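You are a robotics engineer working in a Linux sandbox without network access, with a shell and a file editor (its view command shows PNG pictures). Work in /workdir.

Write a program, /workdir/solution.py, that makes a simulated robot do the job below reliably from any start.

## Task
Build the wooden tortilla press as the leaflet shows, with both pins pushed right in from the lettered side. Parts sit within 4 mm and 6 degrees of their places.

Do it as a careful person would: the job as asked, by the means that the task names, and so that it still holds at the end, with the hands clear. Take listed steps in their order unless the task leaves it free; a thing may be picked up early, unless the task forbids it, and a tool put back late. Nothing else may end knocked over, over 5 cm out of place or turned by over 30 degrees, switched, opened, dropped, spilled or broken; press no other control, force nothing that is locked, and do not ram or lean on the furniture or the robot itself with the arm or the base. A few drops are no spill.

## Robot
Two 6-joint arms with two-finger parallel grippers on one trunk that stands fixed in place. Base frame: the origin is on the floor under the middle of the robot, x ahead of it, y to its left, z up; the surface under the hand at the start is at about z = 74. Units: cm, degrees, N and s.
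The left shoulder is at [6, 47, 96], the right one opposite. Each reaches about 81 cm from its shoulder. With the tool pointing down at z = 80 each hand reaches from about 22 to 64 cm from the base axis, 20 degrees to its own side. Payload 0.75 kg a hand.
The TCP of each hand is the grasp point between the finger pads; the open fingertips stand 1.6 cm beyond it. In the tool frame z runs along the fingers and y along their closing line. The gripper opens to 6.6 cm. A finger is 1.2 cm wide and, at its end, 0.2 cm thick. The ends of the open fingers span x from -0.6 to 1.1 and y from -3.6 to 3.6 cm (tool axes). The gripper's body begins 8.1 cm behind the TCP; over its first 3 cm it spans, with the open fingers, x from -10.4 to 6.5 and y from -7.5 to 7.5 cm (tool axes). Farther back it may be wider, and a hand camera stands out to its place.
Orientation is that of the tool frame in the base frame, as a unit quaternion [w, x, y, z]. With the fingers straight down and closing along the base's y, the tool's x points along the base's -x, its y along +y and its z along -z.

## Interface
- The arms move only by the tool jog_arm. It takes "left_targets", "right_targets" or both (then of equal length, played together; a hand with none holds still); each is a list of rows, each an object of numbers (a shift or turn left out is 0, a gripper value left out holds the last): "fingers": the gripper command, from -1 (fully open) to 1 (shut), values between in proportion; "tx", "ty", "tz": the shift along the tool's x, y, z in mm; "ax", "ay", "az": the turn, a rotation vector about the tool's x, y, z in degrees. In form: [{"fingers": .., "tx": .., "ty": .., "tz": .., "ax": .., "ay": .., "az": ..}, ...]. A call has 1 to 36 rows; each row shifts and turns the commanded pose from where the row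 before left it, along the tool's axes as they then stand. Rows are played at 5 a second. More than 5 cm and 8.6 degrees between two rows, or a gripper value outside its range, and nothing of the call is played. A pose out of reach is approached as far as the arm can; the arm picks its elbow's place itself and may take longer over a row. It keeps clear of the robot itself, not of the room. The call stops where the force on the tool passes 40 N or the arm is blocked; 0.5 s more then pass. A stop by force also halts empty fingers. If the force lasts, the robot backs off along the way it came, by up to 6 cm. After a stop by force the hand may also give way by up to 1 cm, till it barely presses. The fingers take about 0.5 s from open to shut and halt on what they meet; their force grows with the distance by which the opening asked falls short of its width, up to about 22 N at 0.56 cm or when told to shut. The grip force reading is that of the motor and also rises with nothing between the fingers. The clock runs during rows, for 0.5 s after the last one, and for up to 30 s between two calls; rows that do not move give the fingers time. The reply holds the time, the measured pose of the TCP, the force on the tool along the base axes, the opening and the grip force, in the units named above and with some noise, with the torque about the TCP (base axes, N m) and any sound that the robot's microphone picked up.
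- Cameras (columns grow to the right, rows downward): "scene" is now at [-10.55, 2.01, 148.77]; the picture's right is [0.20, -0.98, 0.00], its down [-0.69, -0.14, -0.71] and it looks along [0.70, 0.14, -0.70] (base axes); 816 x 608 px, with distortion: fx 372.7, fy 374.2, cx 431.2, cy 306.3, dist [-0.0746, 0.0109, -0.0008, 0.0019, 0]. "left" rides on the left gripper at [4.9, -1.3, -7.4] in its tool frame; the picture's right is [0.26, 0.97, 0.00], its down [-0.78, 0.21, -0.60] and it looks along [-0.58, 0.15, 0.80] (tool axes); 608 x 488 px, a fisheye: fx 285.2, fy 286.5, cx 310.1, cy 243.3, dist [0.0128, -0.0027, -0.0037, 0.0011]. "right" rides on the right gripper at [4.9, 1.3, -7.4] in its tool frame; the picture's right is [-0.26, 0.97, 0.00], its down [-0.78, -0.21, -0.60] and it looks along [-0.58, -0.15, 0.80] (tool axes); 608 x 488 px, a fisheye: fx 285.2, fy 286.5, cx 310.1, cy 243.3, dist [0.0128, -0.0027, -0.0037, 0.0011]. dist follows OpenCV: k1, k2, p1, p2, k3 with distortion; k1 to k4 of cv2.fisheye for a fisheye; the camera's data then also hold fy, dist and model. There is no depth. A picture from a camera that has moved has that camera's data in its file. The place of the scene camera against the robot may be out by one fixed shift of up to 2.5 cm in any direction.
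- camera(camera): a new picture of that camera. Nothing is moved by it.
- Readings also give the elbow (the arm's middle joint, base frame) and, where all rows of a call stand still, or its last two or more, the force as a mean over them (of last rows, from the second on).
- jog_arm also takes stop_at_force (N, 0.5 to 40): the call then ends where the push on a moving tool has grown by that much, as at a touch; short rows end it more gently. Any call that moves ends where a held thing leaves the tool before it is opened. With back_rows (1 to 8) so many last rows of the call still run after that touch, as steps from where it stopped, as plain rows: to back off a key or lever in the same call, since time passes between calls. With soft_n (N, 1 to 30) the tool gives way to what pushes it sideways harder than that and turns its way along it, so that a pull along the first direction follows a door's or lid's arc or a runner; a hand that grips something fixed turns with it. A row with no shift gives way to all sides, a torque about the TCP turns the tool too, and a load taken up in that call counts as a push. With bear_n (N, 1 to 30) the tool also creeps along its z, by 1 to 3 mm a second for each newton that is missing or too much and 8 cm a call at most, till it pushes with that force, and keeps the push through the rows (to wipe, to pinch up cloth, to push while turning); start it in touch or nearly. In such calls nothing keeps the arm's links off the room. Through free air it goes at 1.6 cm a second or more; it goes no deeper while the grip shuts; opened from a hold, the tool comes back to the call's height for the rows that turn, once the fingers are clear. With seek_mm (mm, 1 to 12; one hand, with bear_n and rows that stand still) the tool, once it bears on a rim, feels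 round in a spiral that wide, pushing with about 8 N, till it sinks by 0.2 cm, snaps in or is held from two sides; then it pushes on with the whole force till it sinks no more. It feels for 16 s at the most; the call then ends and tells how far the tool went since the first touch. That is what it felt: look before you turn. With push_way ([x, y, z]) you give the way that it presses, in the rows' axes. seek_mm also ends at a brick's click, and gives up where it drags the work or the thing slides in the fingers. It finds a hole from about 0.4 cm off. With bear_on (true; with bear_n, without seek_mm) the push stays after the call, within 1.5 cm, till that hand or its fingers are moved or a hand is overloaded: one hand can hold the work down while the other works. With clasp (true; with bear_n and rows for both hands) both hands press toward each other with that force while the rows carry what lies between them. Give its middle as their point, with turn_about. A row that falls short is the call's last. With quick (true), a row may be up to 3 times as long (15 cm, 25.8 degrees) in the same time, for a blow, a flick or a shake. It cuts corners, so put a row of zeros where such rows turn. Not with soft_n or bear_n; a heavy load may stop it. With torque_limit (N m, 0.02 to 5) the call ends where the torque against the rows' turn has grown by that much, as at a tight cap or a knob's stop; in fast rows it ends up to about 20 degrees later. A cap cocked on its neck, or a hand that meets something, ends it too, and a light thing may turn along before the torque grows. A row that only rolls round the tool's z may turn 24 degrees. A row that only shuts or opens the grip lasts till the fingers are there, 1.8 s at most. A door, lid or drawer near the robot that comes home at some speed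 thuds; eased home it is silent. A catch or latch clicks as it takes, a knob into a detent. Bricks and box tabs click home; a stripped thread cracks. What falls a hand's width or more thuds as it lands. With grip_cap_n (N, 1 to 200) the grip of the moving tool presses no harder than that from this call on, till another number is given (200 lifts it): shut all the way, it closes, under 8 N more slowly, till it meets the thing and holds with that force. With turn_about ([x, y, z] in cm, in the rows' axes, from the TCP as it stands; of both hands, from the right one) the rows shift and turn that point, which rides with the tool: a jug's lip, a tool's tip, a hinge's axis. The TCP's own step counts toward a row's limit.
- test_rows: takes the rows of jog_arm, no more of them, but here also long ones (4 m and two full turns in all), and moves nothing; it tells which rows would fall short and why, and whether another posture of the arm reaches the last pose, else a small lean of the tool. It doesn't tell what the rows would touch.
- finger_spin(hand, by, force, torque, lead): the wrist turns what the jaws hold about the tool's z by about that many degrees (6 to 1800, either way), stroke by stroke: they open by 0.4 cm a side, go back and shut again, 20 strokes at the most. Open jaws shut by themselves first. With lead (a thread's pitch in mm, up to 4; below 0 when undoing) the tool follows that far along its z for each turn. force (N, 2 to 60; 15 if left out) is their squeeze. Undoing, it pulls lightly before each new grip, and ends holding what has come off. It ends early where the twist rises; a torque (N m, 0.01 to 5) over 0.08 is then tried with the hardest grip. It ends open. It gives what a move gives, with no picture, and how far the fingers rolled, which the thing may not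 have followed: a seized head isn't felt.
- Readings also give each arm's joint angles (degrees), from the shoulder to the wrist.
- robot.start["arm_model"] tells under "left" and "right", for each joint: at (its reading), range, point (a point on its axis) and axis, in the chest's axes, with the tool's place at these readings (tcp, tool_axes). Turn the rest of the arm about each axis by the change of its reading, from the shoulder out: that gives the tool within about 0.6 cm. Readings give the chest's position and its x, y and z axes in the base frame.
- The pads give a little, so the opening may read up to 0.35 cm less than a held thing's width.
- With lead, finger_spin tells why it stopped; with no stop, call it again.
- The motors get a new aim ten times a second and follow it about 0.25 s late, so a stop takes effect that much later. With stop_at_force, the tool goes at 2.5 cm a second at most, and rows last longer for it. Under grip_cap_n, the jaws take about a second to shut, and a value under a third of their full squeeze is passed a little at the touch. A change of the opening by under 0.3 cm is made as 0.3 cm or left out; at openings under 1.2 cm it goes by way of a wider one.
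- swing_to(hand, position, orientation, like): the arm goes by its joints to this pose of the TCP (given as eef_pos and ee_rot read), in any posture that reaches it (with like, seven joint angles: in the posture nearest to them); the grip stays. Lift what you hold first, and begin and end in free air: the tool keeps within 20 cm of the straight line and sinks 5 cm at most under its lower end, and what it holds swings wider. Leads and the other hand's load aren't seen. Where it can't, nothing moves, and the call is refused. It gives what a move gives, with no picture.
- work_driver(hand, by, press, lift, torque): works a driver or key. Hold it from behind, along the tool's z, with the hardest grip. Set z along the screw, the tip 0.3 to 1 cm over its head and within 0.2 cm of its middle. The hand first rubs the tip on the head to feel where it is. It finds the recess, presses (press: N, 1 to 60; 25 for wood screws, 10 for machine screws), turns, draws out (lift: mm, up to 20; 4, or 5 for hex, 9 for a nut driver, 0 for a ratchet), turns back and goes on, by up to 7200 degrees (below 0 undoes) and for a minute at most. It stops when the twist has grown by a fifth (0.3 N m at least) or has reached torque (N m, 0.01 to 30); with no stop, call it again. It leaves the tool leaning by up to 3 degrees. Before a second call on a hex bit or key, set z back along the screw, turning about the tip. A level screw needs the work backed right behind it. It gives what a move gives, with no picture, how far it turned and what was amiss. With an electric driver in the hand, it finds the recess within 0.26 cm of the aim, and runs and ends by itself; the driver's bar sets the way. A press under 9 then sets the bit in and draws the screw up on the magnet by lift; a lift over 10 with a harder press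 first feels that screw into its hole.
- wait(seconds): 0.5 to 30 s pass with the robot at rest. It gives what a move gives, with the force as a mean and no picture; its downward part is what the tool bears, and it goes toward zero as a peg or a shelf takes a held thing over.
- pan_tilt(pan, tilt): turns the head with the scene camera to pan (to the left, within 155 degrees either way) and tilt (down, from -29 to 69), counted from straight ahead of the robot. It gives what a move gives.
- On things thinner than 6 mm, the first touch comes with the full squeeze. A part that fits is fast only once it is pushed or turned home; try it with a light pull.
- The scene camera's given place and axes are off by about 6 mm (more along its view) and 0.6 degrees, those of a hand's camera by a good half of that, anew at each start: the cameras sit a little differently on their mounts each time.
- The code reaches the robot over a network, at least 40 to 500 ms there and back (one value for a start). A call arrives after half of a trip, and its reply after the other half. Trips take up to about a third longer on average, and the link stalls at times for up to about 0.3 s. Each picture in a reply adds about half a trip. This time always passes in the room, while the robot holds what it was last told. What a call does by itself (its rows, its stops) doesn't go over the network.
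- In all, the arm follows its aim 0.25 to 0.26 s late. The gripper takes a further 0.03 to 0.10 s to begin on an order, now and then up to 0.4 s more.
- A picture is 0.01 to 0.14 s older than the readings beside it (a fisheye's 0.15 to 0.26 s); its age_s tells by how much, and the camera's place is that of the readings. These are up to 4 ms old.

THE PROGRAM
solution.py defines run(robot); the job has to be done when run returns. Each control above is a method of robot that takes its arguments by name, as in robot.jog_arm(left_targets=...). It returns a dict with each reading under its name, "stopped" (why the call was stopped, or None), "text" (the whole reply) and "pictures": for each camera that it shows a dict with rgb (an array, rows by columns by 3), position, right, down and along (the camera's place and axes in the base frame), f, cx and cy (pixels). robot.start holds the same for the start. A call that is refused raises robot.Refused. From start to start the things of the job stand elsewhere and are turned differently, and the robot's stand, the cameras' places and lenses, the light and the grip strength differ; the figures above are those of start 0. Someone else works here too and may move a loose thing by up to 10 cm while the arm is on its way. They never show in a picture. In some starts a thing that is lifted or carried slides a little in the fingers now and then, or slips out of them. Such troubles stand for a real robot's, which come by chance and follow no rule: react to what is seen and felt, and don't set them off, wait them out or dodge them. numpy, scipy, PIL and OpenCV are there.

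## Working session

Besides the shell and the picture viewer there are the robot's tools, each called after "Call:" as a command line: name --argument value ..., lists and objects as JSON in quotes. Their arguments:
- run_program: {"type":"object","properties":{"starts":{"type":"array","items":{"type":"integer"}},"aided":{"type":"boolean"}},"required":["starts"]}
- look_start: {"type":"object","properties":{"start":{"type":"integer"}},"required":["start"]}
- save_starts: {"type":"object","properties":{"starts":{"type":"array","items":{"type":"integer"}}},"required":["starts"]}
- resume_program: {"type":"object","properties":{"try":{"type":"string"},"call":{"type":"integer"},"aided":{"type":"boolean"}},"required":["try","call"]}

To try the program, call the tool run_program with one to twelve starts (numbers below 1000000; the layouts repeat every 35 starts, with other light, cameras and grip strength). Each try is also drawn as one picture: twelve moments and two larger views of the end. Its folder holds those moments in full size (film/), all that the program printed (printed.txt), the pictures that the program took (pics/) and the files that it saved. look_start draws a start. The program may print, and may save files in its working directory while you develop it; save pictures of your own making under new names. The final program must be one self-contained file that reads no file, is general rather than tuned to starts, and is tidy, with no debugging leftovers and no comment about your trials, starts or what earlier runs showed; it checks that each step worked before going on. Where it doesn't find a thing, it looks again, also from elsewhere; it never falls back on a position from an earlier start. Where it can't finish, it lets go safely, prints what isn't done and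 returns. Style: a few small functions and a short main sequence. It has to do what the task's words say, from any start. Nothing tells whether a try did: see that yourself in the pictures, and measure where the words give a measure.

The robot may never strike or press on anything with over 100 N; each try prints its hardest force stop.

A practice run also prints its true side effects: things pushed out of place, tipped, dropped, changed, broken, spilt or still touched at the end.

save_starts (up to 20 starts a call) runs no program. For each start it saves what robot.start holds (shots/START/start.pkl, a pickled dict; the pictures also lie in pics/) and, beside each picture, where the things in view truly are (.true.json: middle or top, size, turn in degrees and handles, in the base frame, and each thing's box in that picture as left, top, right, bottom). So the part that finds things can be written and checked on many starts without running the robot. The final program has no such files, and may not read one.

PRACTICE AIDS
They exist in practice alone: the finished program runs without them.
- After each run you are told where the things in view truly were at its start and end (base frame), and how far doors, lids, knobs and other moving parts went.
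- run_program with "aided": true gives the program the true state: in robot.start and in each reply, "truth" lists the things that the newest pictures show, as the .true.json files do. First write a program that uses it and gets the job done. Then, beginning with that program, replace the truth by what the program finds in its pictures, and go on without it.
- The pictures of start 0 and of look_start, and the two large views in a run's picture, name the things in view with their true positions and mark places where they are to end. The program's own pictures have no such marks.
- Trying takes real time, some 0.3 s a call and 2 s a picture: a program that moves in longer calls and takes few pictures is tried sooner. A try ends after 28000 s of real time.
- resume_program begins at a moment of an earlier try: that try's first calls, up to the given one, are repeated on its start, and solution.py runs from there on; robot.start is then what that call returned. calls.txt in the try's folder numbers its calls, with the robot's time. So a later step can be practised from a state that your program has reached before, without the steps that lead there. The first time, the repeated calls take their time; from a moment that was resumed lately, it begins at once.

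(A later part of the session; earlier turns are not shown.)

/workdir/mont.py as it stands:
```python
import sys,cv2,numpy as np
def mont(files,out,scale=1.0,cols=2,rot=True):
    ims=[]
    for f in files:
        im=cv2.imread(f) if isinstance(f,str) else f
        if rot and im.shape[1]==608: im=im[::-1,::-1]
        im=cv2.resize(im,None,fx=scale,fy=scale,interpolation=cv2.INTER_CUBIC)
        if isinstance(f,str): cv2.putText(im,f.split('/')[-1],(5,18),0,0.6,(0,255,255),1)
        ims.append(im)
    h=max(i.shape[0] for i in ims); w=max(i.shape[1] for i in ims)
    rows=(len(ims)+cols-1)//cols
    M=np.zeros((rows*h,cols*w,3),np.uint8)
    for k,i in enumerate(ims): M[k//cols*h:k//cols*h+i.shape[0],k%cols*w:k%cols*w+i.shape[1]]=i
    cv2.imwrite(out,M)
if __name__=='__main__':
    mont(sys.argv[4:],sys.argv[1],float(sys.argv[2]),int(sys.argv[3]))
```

View /workdir/tmp/m243.png

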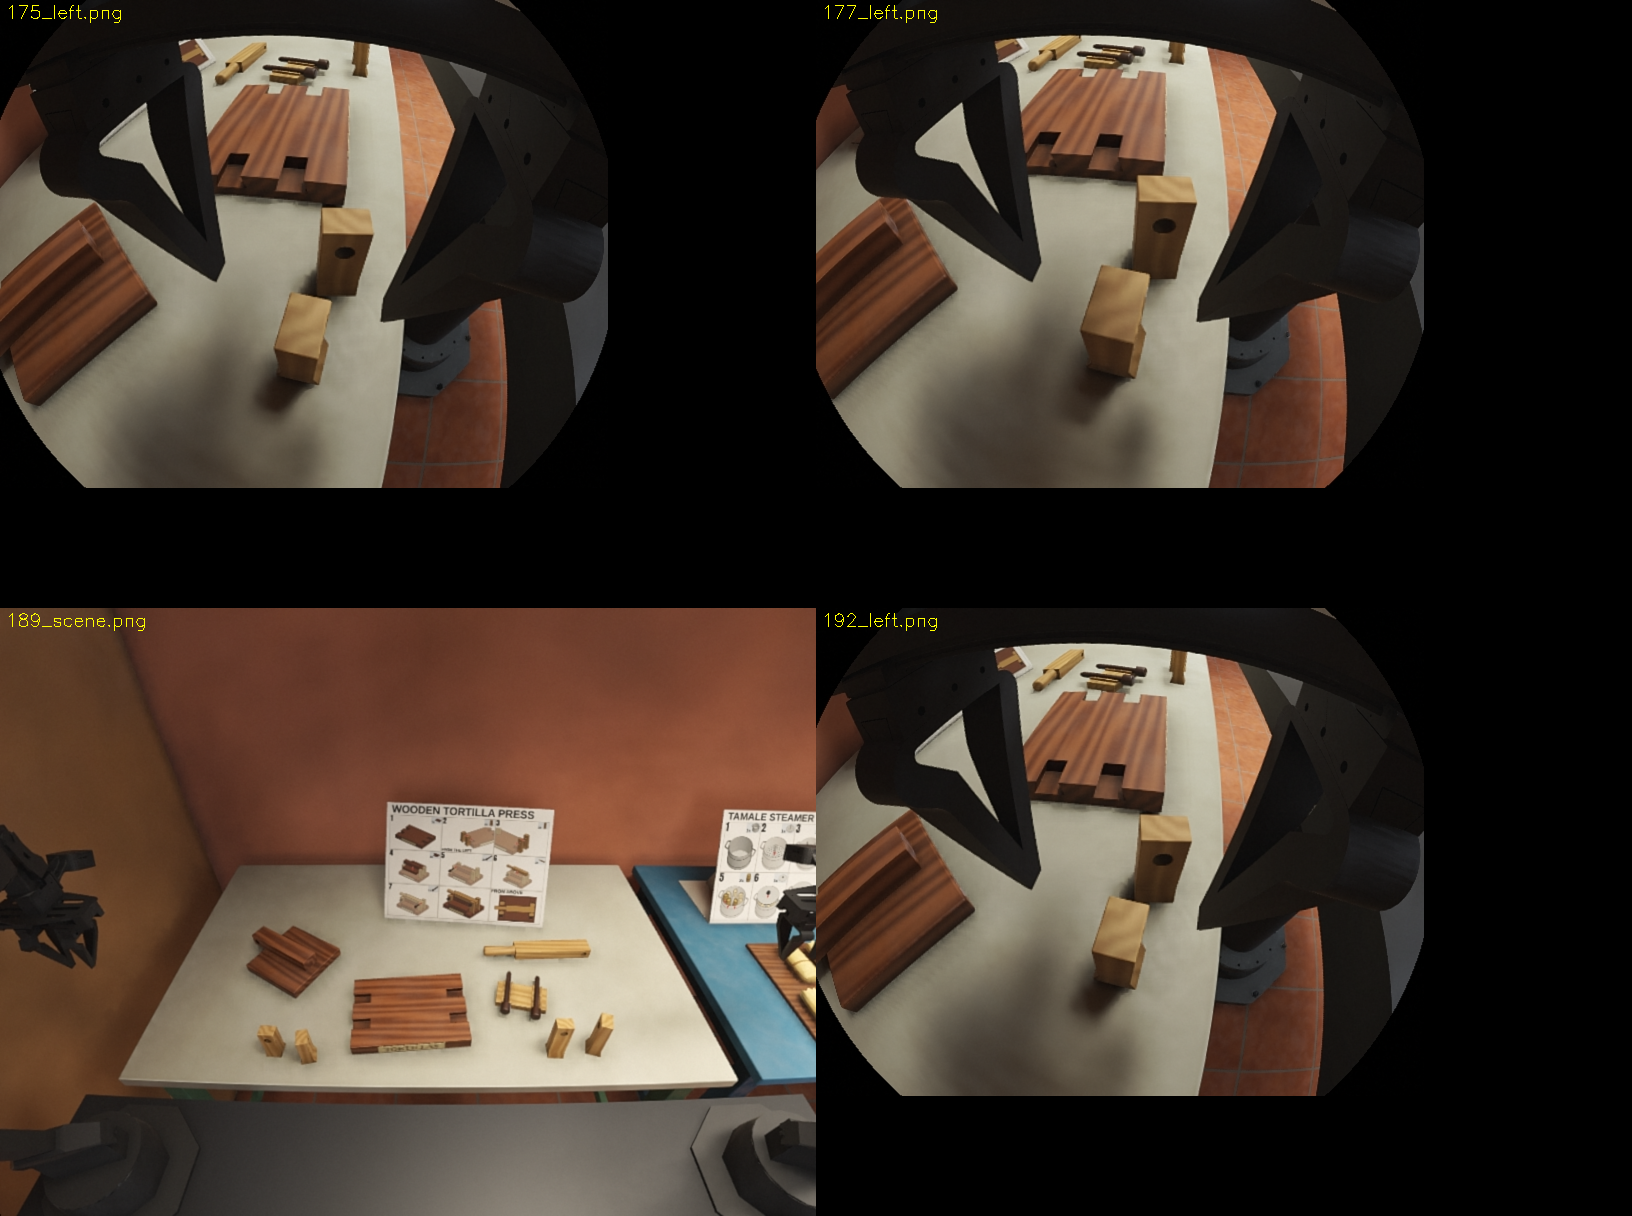

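```bash
cd /workdir && awk '$2>343 && $2<382' runs/045_start243/calls.txt; cat sq.py; cat runs/045_start243/pics/177_left.json | head -60
```

```text
141 344.9 s jog_arm
142 345.1 s camera
143 347.2 s jog_arm
144 347.4 s camera
145 348.8 s jog_arm
146 349.9 s jog_arm
147 351.9 s jog_arm
148 353.1 s jog_arm
149 354.0 s jog_arm
150 355.3 s jog_arm
151 357.6 s jog_arm
152 362.5 s jog_arm
153 363.4 s swing_to
154 364.5 s pan_tilt
155 364.7 s camera
156 374.4 s jog_arm
157 379.2 s jog_arm
158 379.4 s camera
159 381.5 s jog_arm
160 381.7 s camera
import os,sys
d='/workdir/runs/'+sys.argv[1]; lo,hi=map(float,sys.argv[2:4])
calls=[l.split() for l in open(d+'/calls.txt')]
pics=iter(sorted((f for f in os.listdir(d+'/pics') if f.endswith('png') and not f.startswith('000')),key=lambda f:int(f.split('_')[0])))
out=[]
for c in calls:
    n=next(pics)[:-4] if c[3]=='camera' else {'jog_arm':'j','pan_tilt':'p','swing_to':'SWING'}[c[3]]
    if lo<=float(c[1])<=hi: out.append('%s@%s'%(n,c[1]) if len(n)>1 else n)
print(' '.join(out))
{"position": [31.72, 38.02, 90.91], "right": [0.9808, 0.1949, -0.0073], "down": [0.1644, -0.8063, 0.5683], "along": [0.1048, -0.5585, -0.8228], "f": 285.2, "cx": 310.1, "cy": 243.3, "fy": 286.5, "dist": [0.0128, -0.0027, -0.0037, 0.0011], "model": "fisheye", "age_s": 0.212}
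```

Call:
run_program --starts '[246,247,248,249,250,251,252,253,254,255,256,257]' --aided false

```text
start 246: the program ran to its end; ended at 1219 s after 672 calls; force stops 0; side effects: none; picture: runs/046_start246/film.png
truly, at the start (base frame, cm): wooden press base middle [44.5, -7.0, 75.4], turned -100.0 degrees; short wooden post middle [44.5, 13.1, 77.6], turned 62.0 degrees; short wooden post middle [37.5, 31.0, 77.6], turned 41.0 degrees; tall wooden post middle [29.7, -0.7, 79.0], turned -53.0 degrees; tall wooden post middle [34.0, -38.5, 79.0], turned -70.0 degrees; wooden press plate middle [59.4, 21.4, 76.6], turned -98.0 degrees; wooden press lever middle [62.5, -24.1, 75.3], turned 98.0 degrees; wooden pin middle [45.6, -28.7, 76.2], turned -92.0 degrees; wooden pin middle [45.3, -35.1, 76.2], turned -92.0 degrees; pin rest middle [45.6, -32.0, 75.0], turned -92.0 degrees
truly, at the end (base frame, cm): wooden press base middle [39.5, 3.9, 75.4], turned -83.0 degrees; short wooden post middle [41.5, 14.0, 78.8], turned -84.0 degrees; short wooden post middle [35.3, 13.3, 78.8], turned -83.0 degrees; tall wooden post middle [37.6, -6.3, 80.2], turned -83.0 degrees; tall wooden post middle [44.0, -5.5, 80.3], turned -83.0 degrees; wooden press plate middle [39.3, 5.6, 79.4], turned -84.0 degrees; wooden press lever middle [39.4, 5.5, 83.3], turned -82.0 degrees; wooden pin middle [37.8, 13.6, 80.4], turned -83.0 degrees; wooden pin middle [40.1, -6.0, 83.3], turned -83.0 degrees; pin rest middle [45.6, -32.1, 75.0], turned -92.0 degrees; husk tamale middle [38.0, -88.8, 76.8], turned -90.0 degrees
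the lever is not where it was
The press is built.

start 247: the program ran to its end; ended at 1042 s after 584 calls; force stops 0; side effects: none; picture: runs/046_start247/film.png
truly, at the start (base frame, cm): wooden press base middle [52.8, -5.4, 75.4], turned -25.0 degrees; short wooden post middle [34.2, -11.1, 77.6], turned -84.0 degrees; short wooden post middle [37.1, 25.6, 77.6], turned -50.0 degrees; tall wooden post middle [41.6, -22.6, 79.0], turned 169.0 degrees; tall wooden post middle [36.3, -51.6, 79.0], turned 114.0 degrees; wooden press plate middle [59.0, 32.7, 76.6], turned -30.0 degrees; wooden press lever middle [60.8, -33.3, 75.3], turned -84.0 degrees; wooden pin middle [38.5, -33.2, 76.2], turned -89.0 degrees; wooden pin middle [38.6, -39.6, 76.2], turned -89.0 degrees; pin rest middle [38.7, -36.5, 75.0], turned -89.0 degrees
truly, at the end (base frame, cm): wooden press base middle [40.6, 2.3, 75.4], turned -86.0 degrees; short wooden post middle [36.8, 11.9, 78.8], turned 95.0 degrees; short wooden post middle [43.1, 12.4, 78.8], turned -86.0 degrees; tall wooden post middle [38.3, -7.8, 80.2], turned 95.0 degrees; tall wooden post middle [44.6, -7.3, 80.3], turned -85.0 degrees; wooden press plate middle [40.6, 4.1, 79.4], turned -86.0 degrees; wooden press lever middle [40.3, 3.7, 83.3], turned -84.0 degrees; wooden pin middle [39.3, 12.2, 80.4], turned -85.0 degrees; wooden pin middle [40.8, -7.7, 83.3], turned -85.0 degrees; pin rest middle [38.7, -36.6, 75.0], turned -89.0 degrees
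The press is built.

start 248: the program ran to its end; ended at 1229 s after 693 calls; force stops 0; side effects: none; picture: runs/046_start248/film.png
truly, at the start (base frame, cm): wooden press base middle [50.2, -11.1, 75.4], turned -114.0 degrees; short wooden post middle [47.0, 10.4, 77.6], turned 58.0 degrees; short wooden post middle [53.0, 14.0, 77.6], turned 152.0 degrees; tall wooden post middle [40.2, -41.5, 79.0], turned 120.0 degrees; tall wooden post middle [33.8, -12.8, 79.0], turned 156.0 degrees; wooden press plate middle [53.4, 33.1, 76.6], turned -91.0 degrees; wooden press lever middle [69.6, -28.1, 75.3], turned -89.0 degrees; wooden pin middle [53.8, -35.0, 76.2], turned -66.0 degrees; wooden pin middle [56.4, -40.8, 76.2], turned -66.0 degrees; pin rest middle [55.3, -37.9, 75.0], turned -66.0 degrees
truly, at the end (base frame, cm): wooden press base middle [40.6, 2.2, 75.4], turned -85.0 degrees; short wooden post middle [42.9, 12.3, 78.8], turned -85.0 degrees; short wooden post middle [36.6, 11.7, 78.8], turned 96.0 degrees; tall wooden post middle [38.4, -7.9, 80.2], turned 95.0 degrees; tall wooden post middle [44.9, -7.3, 80.3], turned 95.0 degrees; wooden press plate middle [40.6, 4.0, 79.4], turned -85.0 degrees; wooden press lever middle [40.5, 3.7, 83.3], turned -83.0 degrees; wooden pin middle [39.2, 12.0, 80.4], turned -84.0 degrees; wooden pin middle [40.9, -7.7, 83.3], turned -85.0 degrees; pin rest middle [55.0, -37.8, 75.0], turned -64.0 degrees
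the right arm was stopped: stopped in row 5 (right hand): the held thing left the tool; the commanded pose is now the measured one
the right arm was stopped: stopped in row 5 (right hand): the held thing left the tool; the commanded pose is now the measured one
The press is built.

start 249: the program ran to its end; ended at 1116 s after 708 calls; force stops 1, the hardest at 51 N; side effects: none; picture: runs/046_start249/film.png
truly, at the start (base frame, cm): wooden press base middle [38.9, 19.3, 75.4], turned 89.0 degrees; short wooden post middle [29.6, 46.2, 77.6], turned 85.0 degrees; short wooden post middle [61.6, 21.8, 77.6], turned 21.0 degrees; tall wooden post middle [34.0, -24.7, 79.0], turned -1.0 degrees; tall wooden post middle [59.8, 4.8, 79.0], turned 89.0 degrees; wooden press plate middle [47.6, 50.1, 76.6], turned 44.0 degrees; wooden press lever middle [61.0, -12.0, 75.3], turned -87.0 degrees; wooden pin middle [33.0, -8.5, 76.2], turned -67.0 degrees; wooden pin middle [35.5, -14.4, 76.2], turned -67.0 degrees; pin rest middle [34.4, -11.5, 75.0], turned -67.0 degrees
truly, at the end (base frame, cm): wooden press base middle [39.4, 14.4, 75.4], turned -112.0 degrees; short wooden post middle [46.0, 22.3, 78.8], turned 68.0 degrees; short wooden post middle [40.2, 24.7, 78.8], turned -112.0 degrees; tall wooden post middle [38.7, 4.0, 80.2], turned 68.0 degrees; tall wooden post middle [32.7, 6.2, 80.2], turned 69.0 degrees; wooden press plate middle [47.9, 50.3, 76.6], turned 44.0 degrees; wooden press lever middle [61.0, -12.0, 75.3], turned -87.0 degrees; wooden pin middle [33.0, -8.5, 76.2], turned -67.0 degrees; wooden pin middle [35.5, -14.4, 76.2], turned -67.0 degrees; husk tamale middle [33.0, -73.8, 76.8], turned -90.0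 degrees; husk tamale middle [33.0, -81.6, 76.8], turned -90.0 degrees; husk tamale middle [47.8, -77.7, 76.8], turned -90.0 degrees
the short post is not where it was
the tall post lies otherwise than it seemed
the tall post lies otherwise than it seemed
the tall post is not where it was
the tall post is not where it was
the tall post lies otherwise than it seemed
the right arm was stopped: stopped in row 9 (right hand): the force on the tool passed its limit at 51 N (the readings are from after the stop); the commanded pose is now the measured one
the plate has turned in the fingers
the plate has turned in the fingers
the plate has turned in the fingers
the plate has turned in the fingers
the plate has turned in the fingers
Not done: plate, pin 1, lever, pin 2

start 250: the program ran to its end; ended at 1200 s after 562 calls; force stops 0; side effects: none; picture: runs/046_start250/film.png
truly, at the start (base frame, cm): wooden press base middle [43.7, 1.0, 75.4], turned -88.0 degrees; short wooden post middle [30.9, 32.9, 77.6], turned 137.0 degrees; short wooden post middle [34.9, 18.5, 77.6], turned 88.0 degrees; tall wooden post middle [31.5, -20.9, 79.0], turned 98.0 degrees; tall wooden post middle [50.3, -32.8, 79.0], turned 143.0 degrees; wooden press plate middle [51.7, 31.9, 76.6], turned -4.0 degrees; wooden press lever middle [62.9, -6.5, 75.3], turned -78.0 degrees; wooden pin middle [50.0, -17.2, 76.2], turned -83.0 degrees; wooden pin middle [50.7, -23.6, 76.2], turned -83.0 degrees; pin rest middle [50.5, -20.5, 75.0], turned -83.0 degrees
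truly, at the end (base frame, cm): wooden press base middle [38.4, 0.6, 75.4], turned -84.0 degrees; short wooden post middle [34.3, 10.1, 78.8], turned 96.0 degrees; short wooden post middle [40.6, 10.7, 78.8], turned 95.0 degrees; tall wooden post middle [42.6, -8.9, 80.3], turned 96.0 degrees; tall wooden post middle [36.2, -9.5, 80.2], turned -85.0 degrees; wooden press plate middle [38.3, 2.3, 79.4], turned -85.0 degrees; wooden press lever middle [38.3, 2.1, 83.3], turned -83.0 degrees; wooden pin middle [38.7, -9.2, 83.3], turned -85.0 degrees; wooden pin middle [36.8, 10.3, 80.4], turned -85.0 degrees; husk tamale middle [38.0, -78.8, 76.8], turned -90.0 degrees; husk tamale middle [38.0, -86.6, 76.8], turned -90.0 degrees
the base is not where it was
The press is built.

start 251: the program ran to its end; ended at 967 s after 586 calls; force stops 0; side effects: none; picture: runs/046_start251/film.png
truly, at the start (base frame, cm): wooden press base middle [51.9, -14.7, 75.4], turned 0.0 degrees; short wooden post middle [40.9, 6.0, 77.6], turned -128.0 degrees; short wooden post middle [45.1, 22.1, 77.6], turned 116.0 degrees; tall wooden post middle [35.2, -44.4, 79.0], turned -102.0 degrees; tall wooden post middle [48.4, -37.3, 79.0], turned -129.0 degrees; wooden press plate middle [59.6, 21.1, 76.6], turned 103.0 degrees; wooden press lever middle [61.3, -47.1, 75.3], turned 165.0 degrees; wooden pin middle [59.2, -27.2, 76.2], turned -91.0 degrees; wooden pin middle [59.1, -33.6, 76.2], turned -91.0 degrees; pin rest middle [59.3, -30.5, 75.0], turned -91.0 degrees
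truly, at the end (base frame, cm): wooden press base middle [39.9, -3.0, 75.4], turned -75.0 degrees; short wooden post middle [40.4, 7.4, 78.8], turned -74.0 degrees; short wooden post middle [34.3, 5.7, 78.8], turned 106.0 degrees; tall wooden post middle [39.5, -13.3, 80.2], turned 105.0 degrees; tall wooden post middle [45.8, -11.5, 80.3], turned -75.0 degrees; wooden press plate middle [39.5, -1.3, 79.4], turned -75.0 degrees; wooden press lever middle [39.5, -1.5, 83.3], turned -73.0 degrees; wooden pin middle [41.9, -12.6, 83.3], turned -74.0 degrees; wooden pin middle [36.8, 6.4, 80.4], turned -74.0 degrees
The press is built.

start 252: the program ran to its end; ended at 1069 s after 578 calls; force stops 0; side effects: none; picture: runs/046_start252/film.png
truly, at the start (base frame, cm): wooden press base middle [44.4, -9.9, 75.4], turned 108.0 degrees; short wooden post middle [28.1, 14.9, 77.6], turned -172.0 degrees; short wooden post middle [37.1, 11.9, 77.6], turned -97.0 degrees; tall wooden post middle [36.2, -36.6, 79.0], turned -161.0 degrees; tall wooden post middle [41.8, -42.7, 79.0], turned 110.0 degrees; wooden press plate middle [46.8, 27.2, 76.6], turned -20.0 degrees; wooden press lever middle [59.1, -38.8, 75.3], turned -92.0 degrees; wooden pin middle [48.4, -28.6, 76.2], turned -83.0 degrees; wooden pin middle [49.2, -34.9, 76.2], turned -83.0 degrees; pin rest middle [48.9, -31.8, 75.0], turned -83.0 degrees
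truly, at the end (base frame, cm): wooden press base middle [40.6, 2.1, 75.4], turned -84.0 degrees; short wooden post middle [36.5, 11.5, 78.8], turned -84.0 degrees; short wooden post middle [42.8, 12.2, 78.9], turned 96.0 degrees; tall wooden post middle [38.5, -8.1, 80.2], turned -84.0 degrees; tall wooden post middle [45.0, -7.3, 80.3], turned 96.0 degrees; wooden press plate middle [40.5, 3.8, 79.4], turned -85.0 degrees; wooden press lever middle [40.6, 3.6, 83.3], turned -83.0 degrees; wooden pin middle [39.0, 11.8, 80.5], turned -83.0 degrees; wooden pin middle [41.1, -7.8, 83.3], turned -84.0 degrees; pin rest middle [48.9, -31.9, 75.0], turned -83.0 degrees
The press is built.

start 253: the program ran to its end; ended at 1170 s after 753 calls; force stops 0; side effects: none; picture: runs/046_start253/film.png
truly, at the start (base frame, cm): wooden press base middle [58.6, 5.6, 75.4], turned 154.0 degrees; short wooden post middle [35.5, 7.5, 77.6], turned 62.0 degrees; short wooden post middle [38.2, 32.6, 77.6], turned 62.0 degrees; tall wooden post middle [35.8, -37.9, 79.0], turned 139.0 degrees; tall wooden post middle [35.4, -30.7, 79.0], turned 43.0 degrees; wooden press plate middle [54.8, 35.8, 76.6], turned -56.0 degrees; wooden press lever middle [64.5, -23.2, 75.3], turned -89.0 degrees; wooden pin middle [47.0, -17.2, 76.2], turned -56.0 degrees; wooden pin middle [50.5, -22.5, 76.2], turned -56.0 degrees; pin rest middle [48.9, -19.8, 75.0], turned -56.0 degrees
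truly, at the end (base frame, cm): wooden press base middle [43.3, 5.6, 75.4], turned -85.0 degrees; short wooden post middle [45.5, 15.8, 78.8], turned 95.0 degrees; short wooden post middle [39.3, 15.1, 78.8], turned -85.0 degrees; tall wooden post middle [47.4, -3.9, 80.3], turned 95.0 degrees; tall wooden post middle [40.9, -4.5, 80.2], turned 95.0 degrees; wooden press plate middle [43.1, 7.4, 79.4], turned -86.0 degrees; wooden press lever middle [43.0, 7.1, 83.3], turned -83.0 degrees; wooden pin middle [41.9, 15.4, 80.4], turned -85.0 degrees; wooden pin middle [43.5, -4.3, 83.3], turned -85.0 degrees; husk tamale middle [43.0, -83.8, 76.8], turned -90.0 degrees
The press is built.

start 254: the program ran to its end; ended at 933 s after 603 calls; force stops 0; side effects: none; picture: runs/046_start254/film.png
truly, at the start (base frame, cm): wooden press base middle [46.5, 8.0, 75.4], turned -90.0 degrees; short wooden post middle [52.4, 25.1, 77.6], turned 133.0 degrees; short wooden post middle [33.4, 39.1, 77.6], turned -124.0 degrees; tall wooden post middle [33.8, 2.3, 79.0], turned -30.0 degrees; tall wooden post middle [41.6, -26.9, 79.0], turned -139.0 degrees; wooden press plate middle [56.2, 45.3, 76.6], turned 22.0 degrees; wooden press lever middle [61.0, -13.5, 75.3], turned -80.0 degrees; wooden pin middle [34.0, -9.5, 76.2], turned -73.0 degrees; wooden pin middle [35.9, -15.7, 76.2], turned -73.0 degrees; pin rest middle [35.1, -12.7, 75.0], turned -73.0 degrees
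truly, at the end (base frame, cm): wooden press base middle [46.5, 8.0, 75.4], turned -90.0 degrees; short wooden post middle [49.7, 17.8, 78.9], turned 90.0 degrees; short wooden post middle [43.4, 17.8, 78.8], turned 90.0 degrees; tall wooden post middle [49.8, -1.8, 80.3], turned 90.0 degrees; tall wooden post middle [43.4, -1.8, 80.2], turned -90.0 degrees; wooden press plate middle [46.6, 9.8, 79.4], turned -90.0 degrees; wooden press lever middle [46.4, 9.6, 83.3], turned -88.0 degrees; wooden pin middle [45.9, 17.9, 80.4], turned -90.0 degrees; wooden pin middle [45.9, -1.8, 83.3], turned -89.0 degrees; husk tamale middle [38.0, -78.8, 76.8], turned -90.0 degrees; husk tamale middle [38.0, -86.6, 76.8], turned -90.0 degrees
can't tell the lettered side
the plate is not where it was
Not done: pin 1

start 255: the program ran to its end; ended at 1092 s after 666 calls; force stops 0; side effects: none; picture: runs/046_start255/film.png
truly, at the start (base frame, cm): wooden press base middle [56.1, -3.3, 75.4], turned 166.0 degrees; short wooden post middle [43.7, 19.8, 77.6], turned -175.0 degrees; short wooden post middle [42.3, 27.7, 77.6], turned 39.0 degrees; tall wooden post middle [52.4, -20.4, 79.0], turned 130.0 degrees; tall wooden post middle [33.8, -16.4, 79.0], turned 0.0 degrees; wooden press plate middle [61.6, 24.5, 76.6], turned -117.0 degrees; wooden press lever middle [65.1, -35.9, 75.3], turned 95.0 degrees; wooden pin middle [52.3, -30.1, 76.2], turned -108.0 degrees; wooden pin middle [50.4, -36.2, 76.2], turned -108.0 degrees; pin rest middle [51.5, -33.3, 75.0], turned -108.0 degrees
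truly, at the end (base frame, cm): wooden press base middle [41.7, 2.9, 75.4], turned -86.0 degrees; short wooden post middle [44.1, 13.0, 78.8], turned 94.0 degrees; short wooden post middle [37.8, 12.6, 78.8], turned 94.0 degrees; tall wooden post middle [45.7, -6.6, 80.3], turned 94.0 degrees; tall wooden post middle [39.2, -7.1, 80.2], turned -86.0 degrees; wooden press plate middle [41.6, 4.6, 79.4], turned -86.0 degrees; wooden press lever middle [41.7, 4.5, 83.3], turned -85.0 degrees; wooden pin middle [41.8, -6.9, 83.3], turned -86.0 degrees; wooden pin middle [40.4, 12.7, 80.4], turned -86.0 degrees; pin rest middle [51.4, -33.4, 75.0], turned -107.0 degrees
the plate is not where it was
the right arm was stopped: stopped in row 6 (right hand): the held thing left the tool; the commanded pose is now the measured one
The press is built.

start 256: the program ran to its end; ended at 1055 s after 622 calls; force stops 0; side effects: none; picture: runs/046_start256/film.png
truly, at the start (base frame, cm): wooden press base middle [46.6, 4.8, 75.4], turned 176.0 degrees; short wooden post middle [40.3, 35.1, 77.6], turned 51.0 degrees; short wooden post middle [35.8, 42.9, 77.6], turned -61.0 degrees; tall wooden post middle [49.0, -9.7, 79.0], turned 93.0 degrees; tall wooden post middle [53.7, -16.5, 79.0], turned -137.0 degrees; wooden press plate middle [61.8, 32.4, 76.6], turned 68.0 degrees; wooden press lever middle [66.2, -23.3, 75.3], turned 96.0 degrees; wooden pin middle [42.3, -19.2, 76.2], turned -101.0 degrees; wooden pin middle [41.1, -25.5, 76.2], turned -101.0 degrees; pin rest middle [41.8, -22.5, 75.0], turned -101.0 degrees
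truly, at the end (base frame, cm): wooden press base middle [40.9, 5.0, 75.4], turned -80.0 degrees; short wooden post middle [42.3, 15.3, 78.8], turned 100.0 degrees; short wooden post middle [36.2, 14.2, 78.8], turned 100.0 degrees; tall wooden post middle [45.8, -4.1, 80.3], turned 100.0 degrees; tall wooden post middle [39.4, -5.2, 80.2], turned -80.0 degrees; wooden press plate middle [40.5, 6.7, 79.4], turned -81.0 degrees; wooden press lever middle [40.5, 6.6, 83.3], turned -78.0 degrees; wooden pin middle [38.7, 14.6, 80.4], turned -80.0 degrees; wooden pin middle [41.9, -4.7, 83.3], turned -80.0 degrees; husk tamale middle [43.0, -83.8, 76.8], turned -90.0 degrees
the plate is not where it was
The press is built.

start 257: the program ran to its end; ended at 1123 s after 650 calls; force stops 0; side effects: none; picture: runs/046_start257/film.png
truly, at the start (base frame, cm): wooden press base middle [41.7, 8.0, 75.4], turned -99.0 degrees; short wooden post middle [61.1, 11.3, 77.6], turned 172.0 degrees; short wooden post middle [35.9, 40.8, 77.6], turned -67.0 degrees; tall wooden post middle [34.5, -10.0, 79.0], turned 80.0 degrees; tall wooden post middle [52.8, -33.4, 79.0], turned -58.0 degrees; wooden press plate middle [66.7, 36.7, 76.6], turned -87.0 degrees; wooden press lever middle [69.7, -38.1, 75.3], turned 91.0 degrees; wooden pin middle [44.7, -13.8, 76.2], turned -90.0 degrees; wooden pin middle [44.8, -20.2, 76.2], turned -90.0 degrees; pin rest middle [44.9, -17.0, 75.0], turned -90.0 degrees
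truly, at the end (base frame, cm): wooden press base middle [42.3, 7.2, 75.4], turned -83.0 degrees; short wooden post middle [38.1, 16.7, 78.8], turned 97.0 degrees; short wooden post middle [44.3, 17.4, 78.8], turned -84.0 degrees; tall wooden post middle [46.7, -2.2, 80.3], turned 97.0 degrees; tall wooden post middle [40.2, -2.9, 80.3], turned -83.0 degrees; wooden press plate middle [42.1, 9.0, 79.4], turned -84.0 degrees; wooden press lever middle [41.8, 8.7, 83.3], turned -81.0 degrees; wooden pin middle [40.6, 17.0, 80.4], turned -83.0 degrees; wooden pin middle [42.7, -2.7, 83.3], turned -83.0 degrees; husk tamale middle [43.0, -83.8, 76.8], turned -90.0 degrees
The press is built.
```

```bash
cd /workdir && cat chk.py && head -3 tmp/e045.txt; python3 sq.py 046_start249 0 1200 | sed 's/ j/./g'
```

```text
import sys,numpy as np
# line: start | base x y yaw | short x y z yaw ×2 | tall ×2 | plate | lever | pin ×2
NOM={'s':[(-9.8,3.15,78.85),(-9.8,-3.15,78.85)],'t':[(9.8,3.15,80.25),(9.8,-3.15,80.25)],'P':[(-1.7,0,79.4)],'L':[(-1.55,0,83.3)],'p':[(-9.8,-0.6,80.5),(9.8,-0.6,83.3)]}
for line in open(sys.argv[1]):
    n,b,*parts=line.split('|'); bx,by,yaw=map(float,b.split()); parts=[list(map(float,p.split())) for p in parts]
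    best=None
    for a in yaw+np.linspace(-.5,.5,11):   # the base's turn is printed to a whole degree
        c,s=np.cos(np.radians(a)),np.sin(np.radians(a)); d=[]
        for k,(x,y,z,_) in zip('ssttPLpp',parts):
            p=np.array([c*(x-bx)+s*(y-by),-s*(x-bx)+c*(y-by),z]); d.append(min(np.linalg.norm(p-q) for q in NOM[k]))
        if abs(a-yaw)<1e-6: mid=d
        best=d if best is None else np.maximum(best,d)
    print(n,np.round(mid,2),'max %.2f'%max(mid),'worst case %.2f'%best.max(),'turn',max(abs((p[3]-yaw+90)%180-90) for p in parts))
234|41.4 4.1 -78|42.5 14.3 78.8 102|36.4 13.0 78.8 -78|46.7 -4.9 80.3 -78|40.4 -6.2 80.2 -78|41.1 5.6 79.4 -79|41.2 5.5 83.3 -77|38.8 13.5 80.4 -78|42.9 -5.7 83.3 -78
235|40.9 3.7 -90|37.8 13.6 78.8 90|44.2 13.6 78.9 90|37.8 -6.1 80.2 -90|44.2 -6.1 80.3 90|41.1 5.5 79.4 -90|40.8 5.3 83.3 -88|40.4 13.6 80.4 -90|40.3 -6.1 83.3 -90
236|40.2 1.1 -91|43.5 11.0 78.8 -92|37.2 11.0 78.8 -91|36.9 -8.7 80.2 -91|43.3 -8.8 80.3 -91|40.3 3.0 79.4 -91|40.2 2.7 83.3 -89|39.7 11.1 80.5 -91|39.4 -8.7 83.3 -91
j SWING@4.4. SWING@9.6 p 007_scene@10.8.. 012_left@28.4.. 016_left@35.4.. 020_left@41.7... 026_right@54.4.. 029_right@58.5.. 033_right@61.7. p 037_scene@69.4.. 042_left@94.2. 044_left@95.9..... 052_left@108.0.. 056_left@117.7.. 060_left@128.7. 062_left@134.1. 065_left@137.9... 069_left@144.4. p 073_scene@151.1.. 077_left@164.2. 079_left@166.8..... 086_left@174.6. 089_left@179.0... 093_left@182.3. 095_left@184.3. 097_left@186.1. 099_left@187.8. 102_left@189.4. 104_left@190.6... 108_left@195.4. p 112_scene@201.0.. 115_left@207.4. p 119_scene@214.6.. 122_left@221.4. 124_left@225.2...... 132_left@233.6.. 136_left@242.7... 140_left@246.2. 142_left@248.5. 144_left@250.8. 146_left@252.6. 148_left@254.3. 151_left@255.7... 155_left@260.3. p 158_scene@266.6..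 161_right@271.9. p 164_scene@277.1.. 167_right@282.3. p 170_scene@287.2.. 173_right@292.3. 175_right@294.3...... 183_right@302.7. 185_right@307.3.. 188_right@310.7.... 193_right@314.8.. 196_right@317.0. 199_right@320.0. 201_right@322.5. 203_right@325.3. 205_right@327.9. 207_right@329.5... 211_right@334.4. p 215_scene@341.1.. 218_left@349.0. p 221_scene@357.1.. 224_left@365.4. p 227_scene@373.9.. 230_left@383.6. p 233_scene@392.1.. 236_left@399.4. 238_left@402.9....... 246_left@412.2. 249_left@415.2..... 255_left@423.2. p 258_scene@429.6.. 261_left@437.4. 263_left@439.4..... 269_left@446.8. 272_left@452.8.... 277_left@457.0.... 282_left@461.1. 284_left@463.2. 286_left@465.2. 288_left@467.3. 290_left@469.5. 292_left@471.5. 294_left@473.3. 296_left@475.1. 299_left@476.8. 301_left@478.7. 303_left@480.4... 307_left@485.1. p 310_scene@491.9.. 313_right@499.1..... SWING@515.2 p 321_scene@516.3.. 324_right@524.1........ 333_right@542.9. p 337_scene@549.9.. 340_left@558.6. 342_left@560.5....... 350_left@569.9.... 356_left@590.2 357_right@590.3.... 362_left@596.4 363_right@596.5.... 368_left@600.8 369_right@600.9. 371_left@603.0 372_right@603.1. 374_left@605.0 375_right@605.1.. 378_left@608.1 379_right@608.2. 381_left@610.6 382_right@610.7. 384_left@612.8 385_right@612.9.. 389_left@615.9 390_right@616.0. 392_left@618.3 393_right@618.4. 395_left@620.7 396_right@620.8... 400_left@624.6 401_right@624.8. 403_left@626.9 404_right@627.0. 406_left@629.0 407_right@629.1...... 415_left@651.9....... 423_left@661.4. SWING@667.6 p 427_scene@668.7.. 430_left@677.4. 432_left@679.4..... 438_left@686.9.... 444_left@707.0 445_right@707.1... 449_left@712.8 450_right@712.9... 454_left@716.2 455_right@716.3. 457_left@718.5 458_right@718.6. 460_left@720.5 461_right@720.6. 463_left@722.6 464_right@722.7.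 466_left@725.1 467_right@725.2. 469_left@727.4 470_right@727.5. 472_left@729.7 473_right@729.8. 475_left@731.9 476_right@732.0. 478_left@734.0 479_right@734.1.. 482_left@737.1 483_right@737.2. 485_left@739.3 486_right@739.4. 488_left@741.5 489_right@741.6...... 497_left@764.6..... 503_left@772.2. p 506_scene@778.7.. 509_left@787.3. 511_left@789.1...... 518_left@797.5.... 523_left@817.6 524_right@817.8.... 530_left@824.4 531_right@824.5. 533_left@826.9 534_right@827.0. 536_left@829.0 537_right@829.1. 539_left@831.0 540_right@831.1. 542_left@832.5 543_right@832.6. 545_left@834.9 546_right@835.0. 548_left@837.3 549_right@837.4. 551_left@839.6 552_right@839.7. 554_left@841.3 555_right@841.5. 557_left@843.1 558_right@843.3. 560_left@845.6 561_right@845.7...... 569_left@868.6..... 575_left@875.9. p 578_scene@882.3.. 581_left@891.0. 583_left@892.7....... 591_left@902.0.... 596_left@922.3 597_right@922.4... 601_left@928.2 602_right@928.3. 605_left@930.6 606_right@930.8. 608_left@932.7 609_right@932.8.... 614_left@937.7 615_right@937.8. 617_left@939.7 618_right@939.9. 620_left@941.6 621_right@941.7. 623_left@943.9 624_right@944.1. 626_left@946.2 627_right@946.4. 629_left@948.2 630_right@948.3. 632_left@950.1 633_right@950.2. 635_left@952.5 636_right@952.6... 640_left@956.8 641_right@956.9. 643_left@958.8 644_right@959.0. 646_left@960.8 647_right@960.9. 649_left@963.0 650_right@963.2...... 658_left@986.2..... 664_left@993.6. p 667_scene@1000.2.. 670_left@1008.7. 672_left@1010.4........ 681_left@1020.9.... 686_left@1041.3 687_right@1041.5.... 692_left@1048.0 693_right@1048.1.. 696_left@1050.4 697_right@1050.5. 699_left@1052.7 700_right@1052.8. 703_left@1055.1 704_right@1055.2.... 709_left@1060.1 710_right@1060.2.. 713_left@1062.5 714_right@1062.7. 716_left@1065.0 717_right@1065.1.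 719_left@1067.3 720_right@1067.4.... 725_left@1072.3 726_right@1072.4. 728_left@1074.4 729_right@1074.5. 731_left@1076.3 732_right@1076.4. 734_left@1078.6 735_right@1078.8...... 742_left@1101.7...... 749_left@1110.1. SWING@1116.2
```

View /workdir/runs/046_start249/film.png

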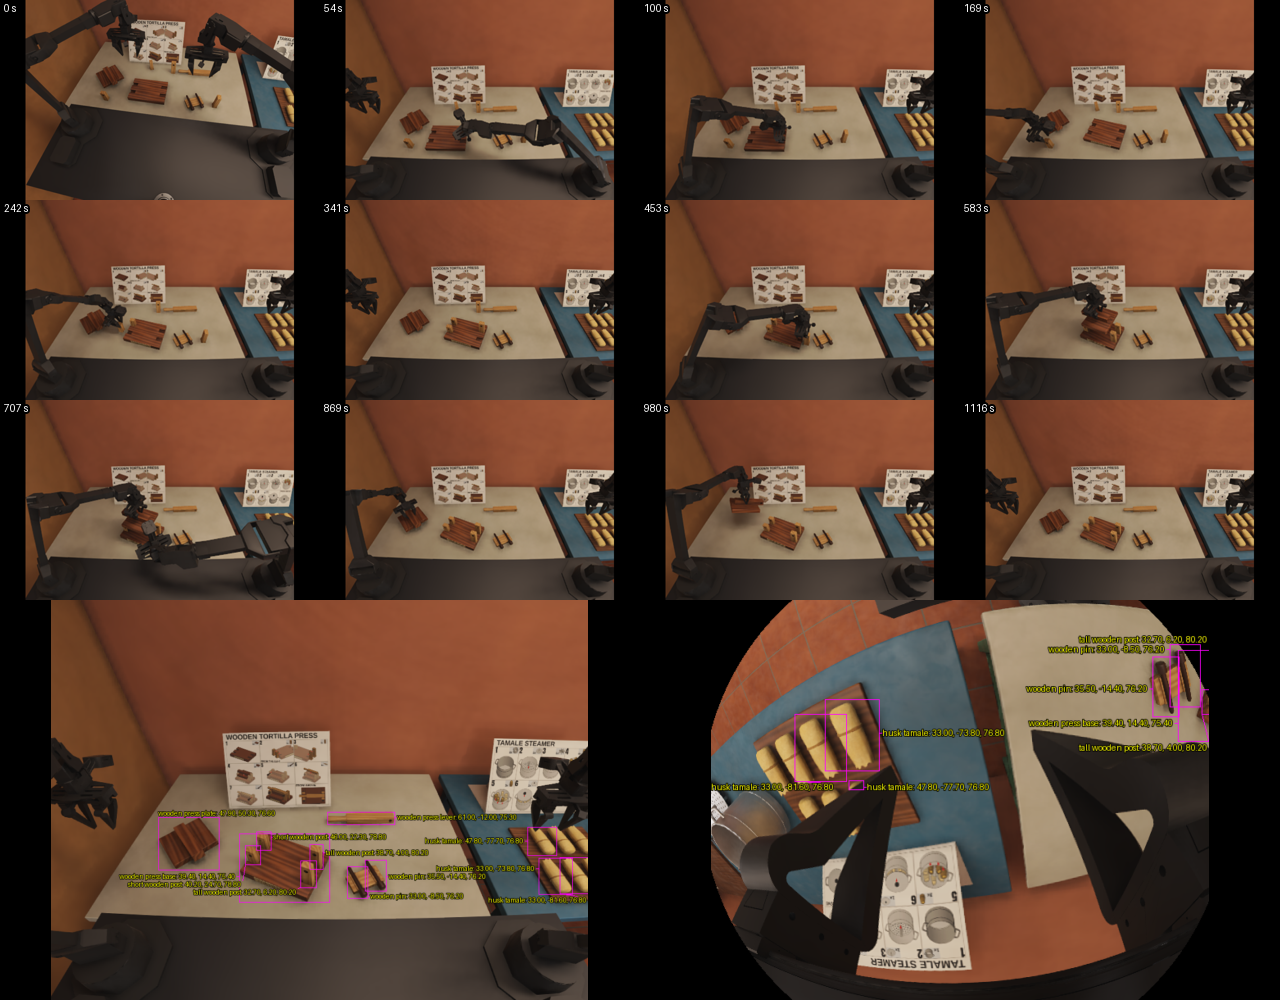

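```bash
cd /workdir && P=runs/046_start249/pics; python3 mont.py tmp/a.png 0.85 4 $P/350_left.png $P/356_left.png $P/357_right.png $P/368_left.png $P/369_right.png $P/374_left.png $P/375_right.png $P/384_left.png $P/385_right.png $P/395_left.png $P/396_right.png $P/407_right.png; python3 mont.py tmp/b.png 0.85 4 $P/218_left.png $P/224_left.png $P/230_left.png $P/236_left.png $P/161_right.png $P/167_right.png $P/313_right.png $P/324_right.png $P/333_right.png $P/310_scene.png $P/321_scene.png $P/337_scene.png
```

```text
(no output)
```

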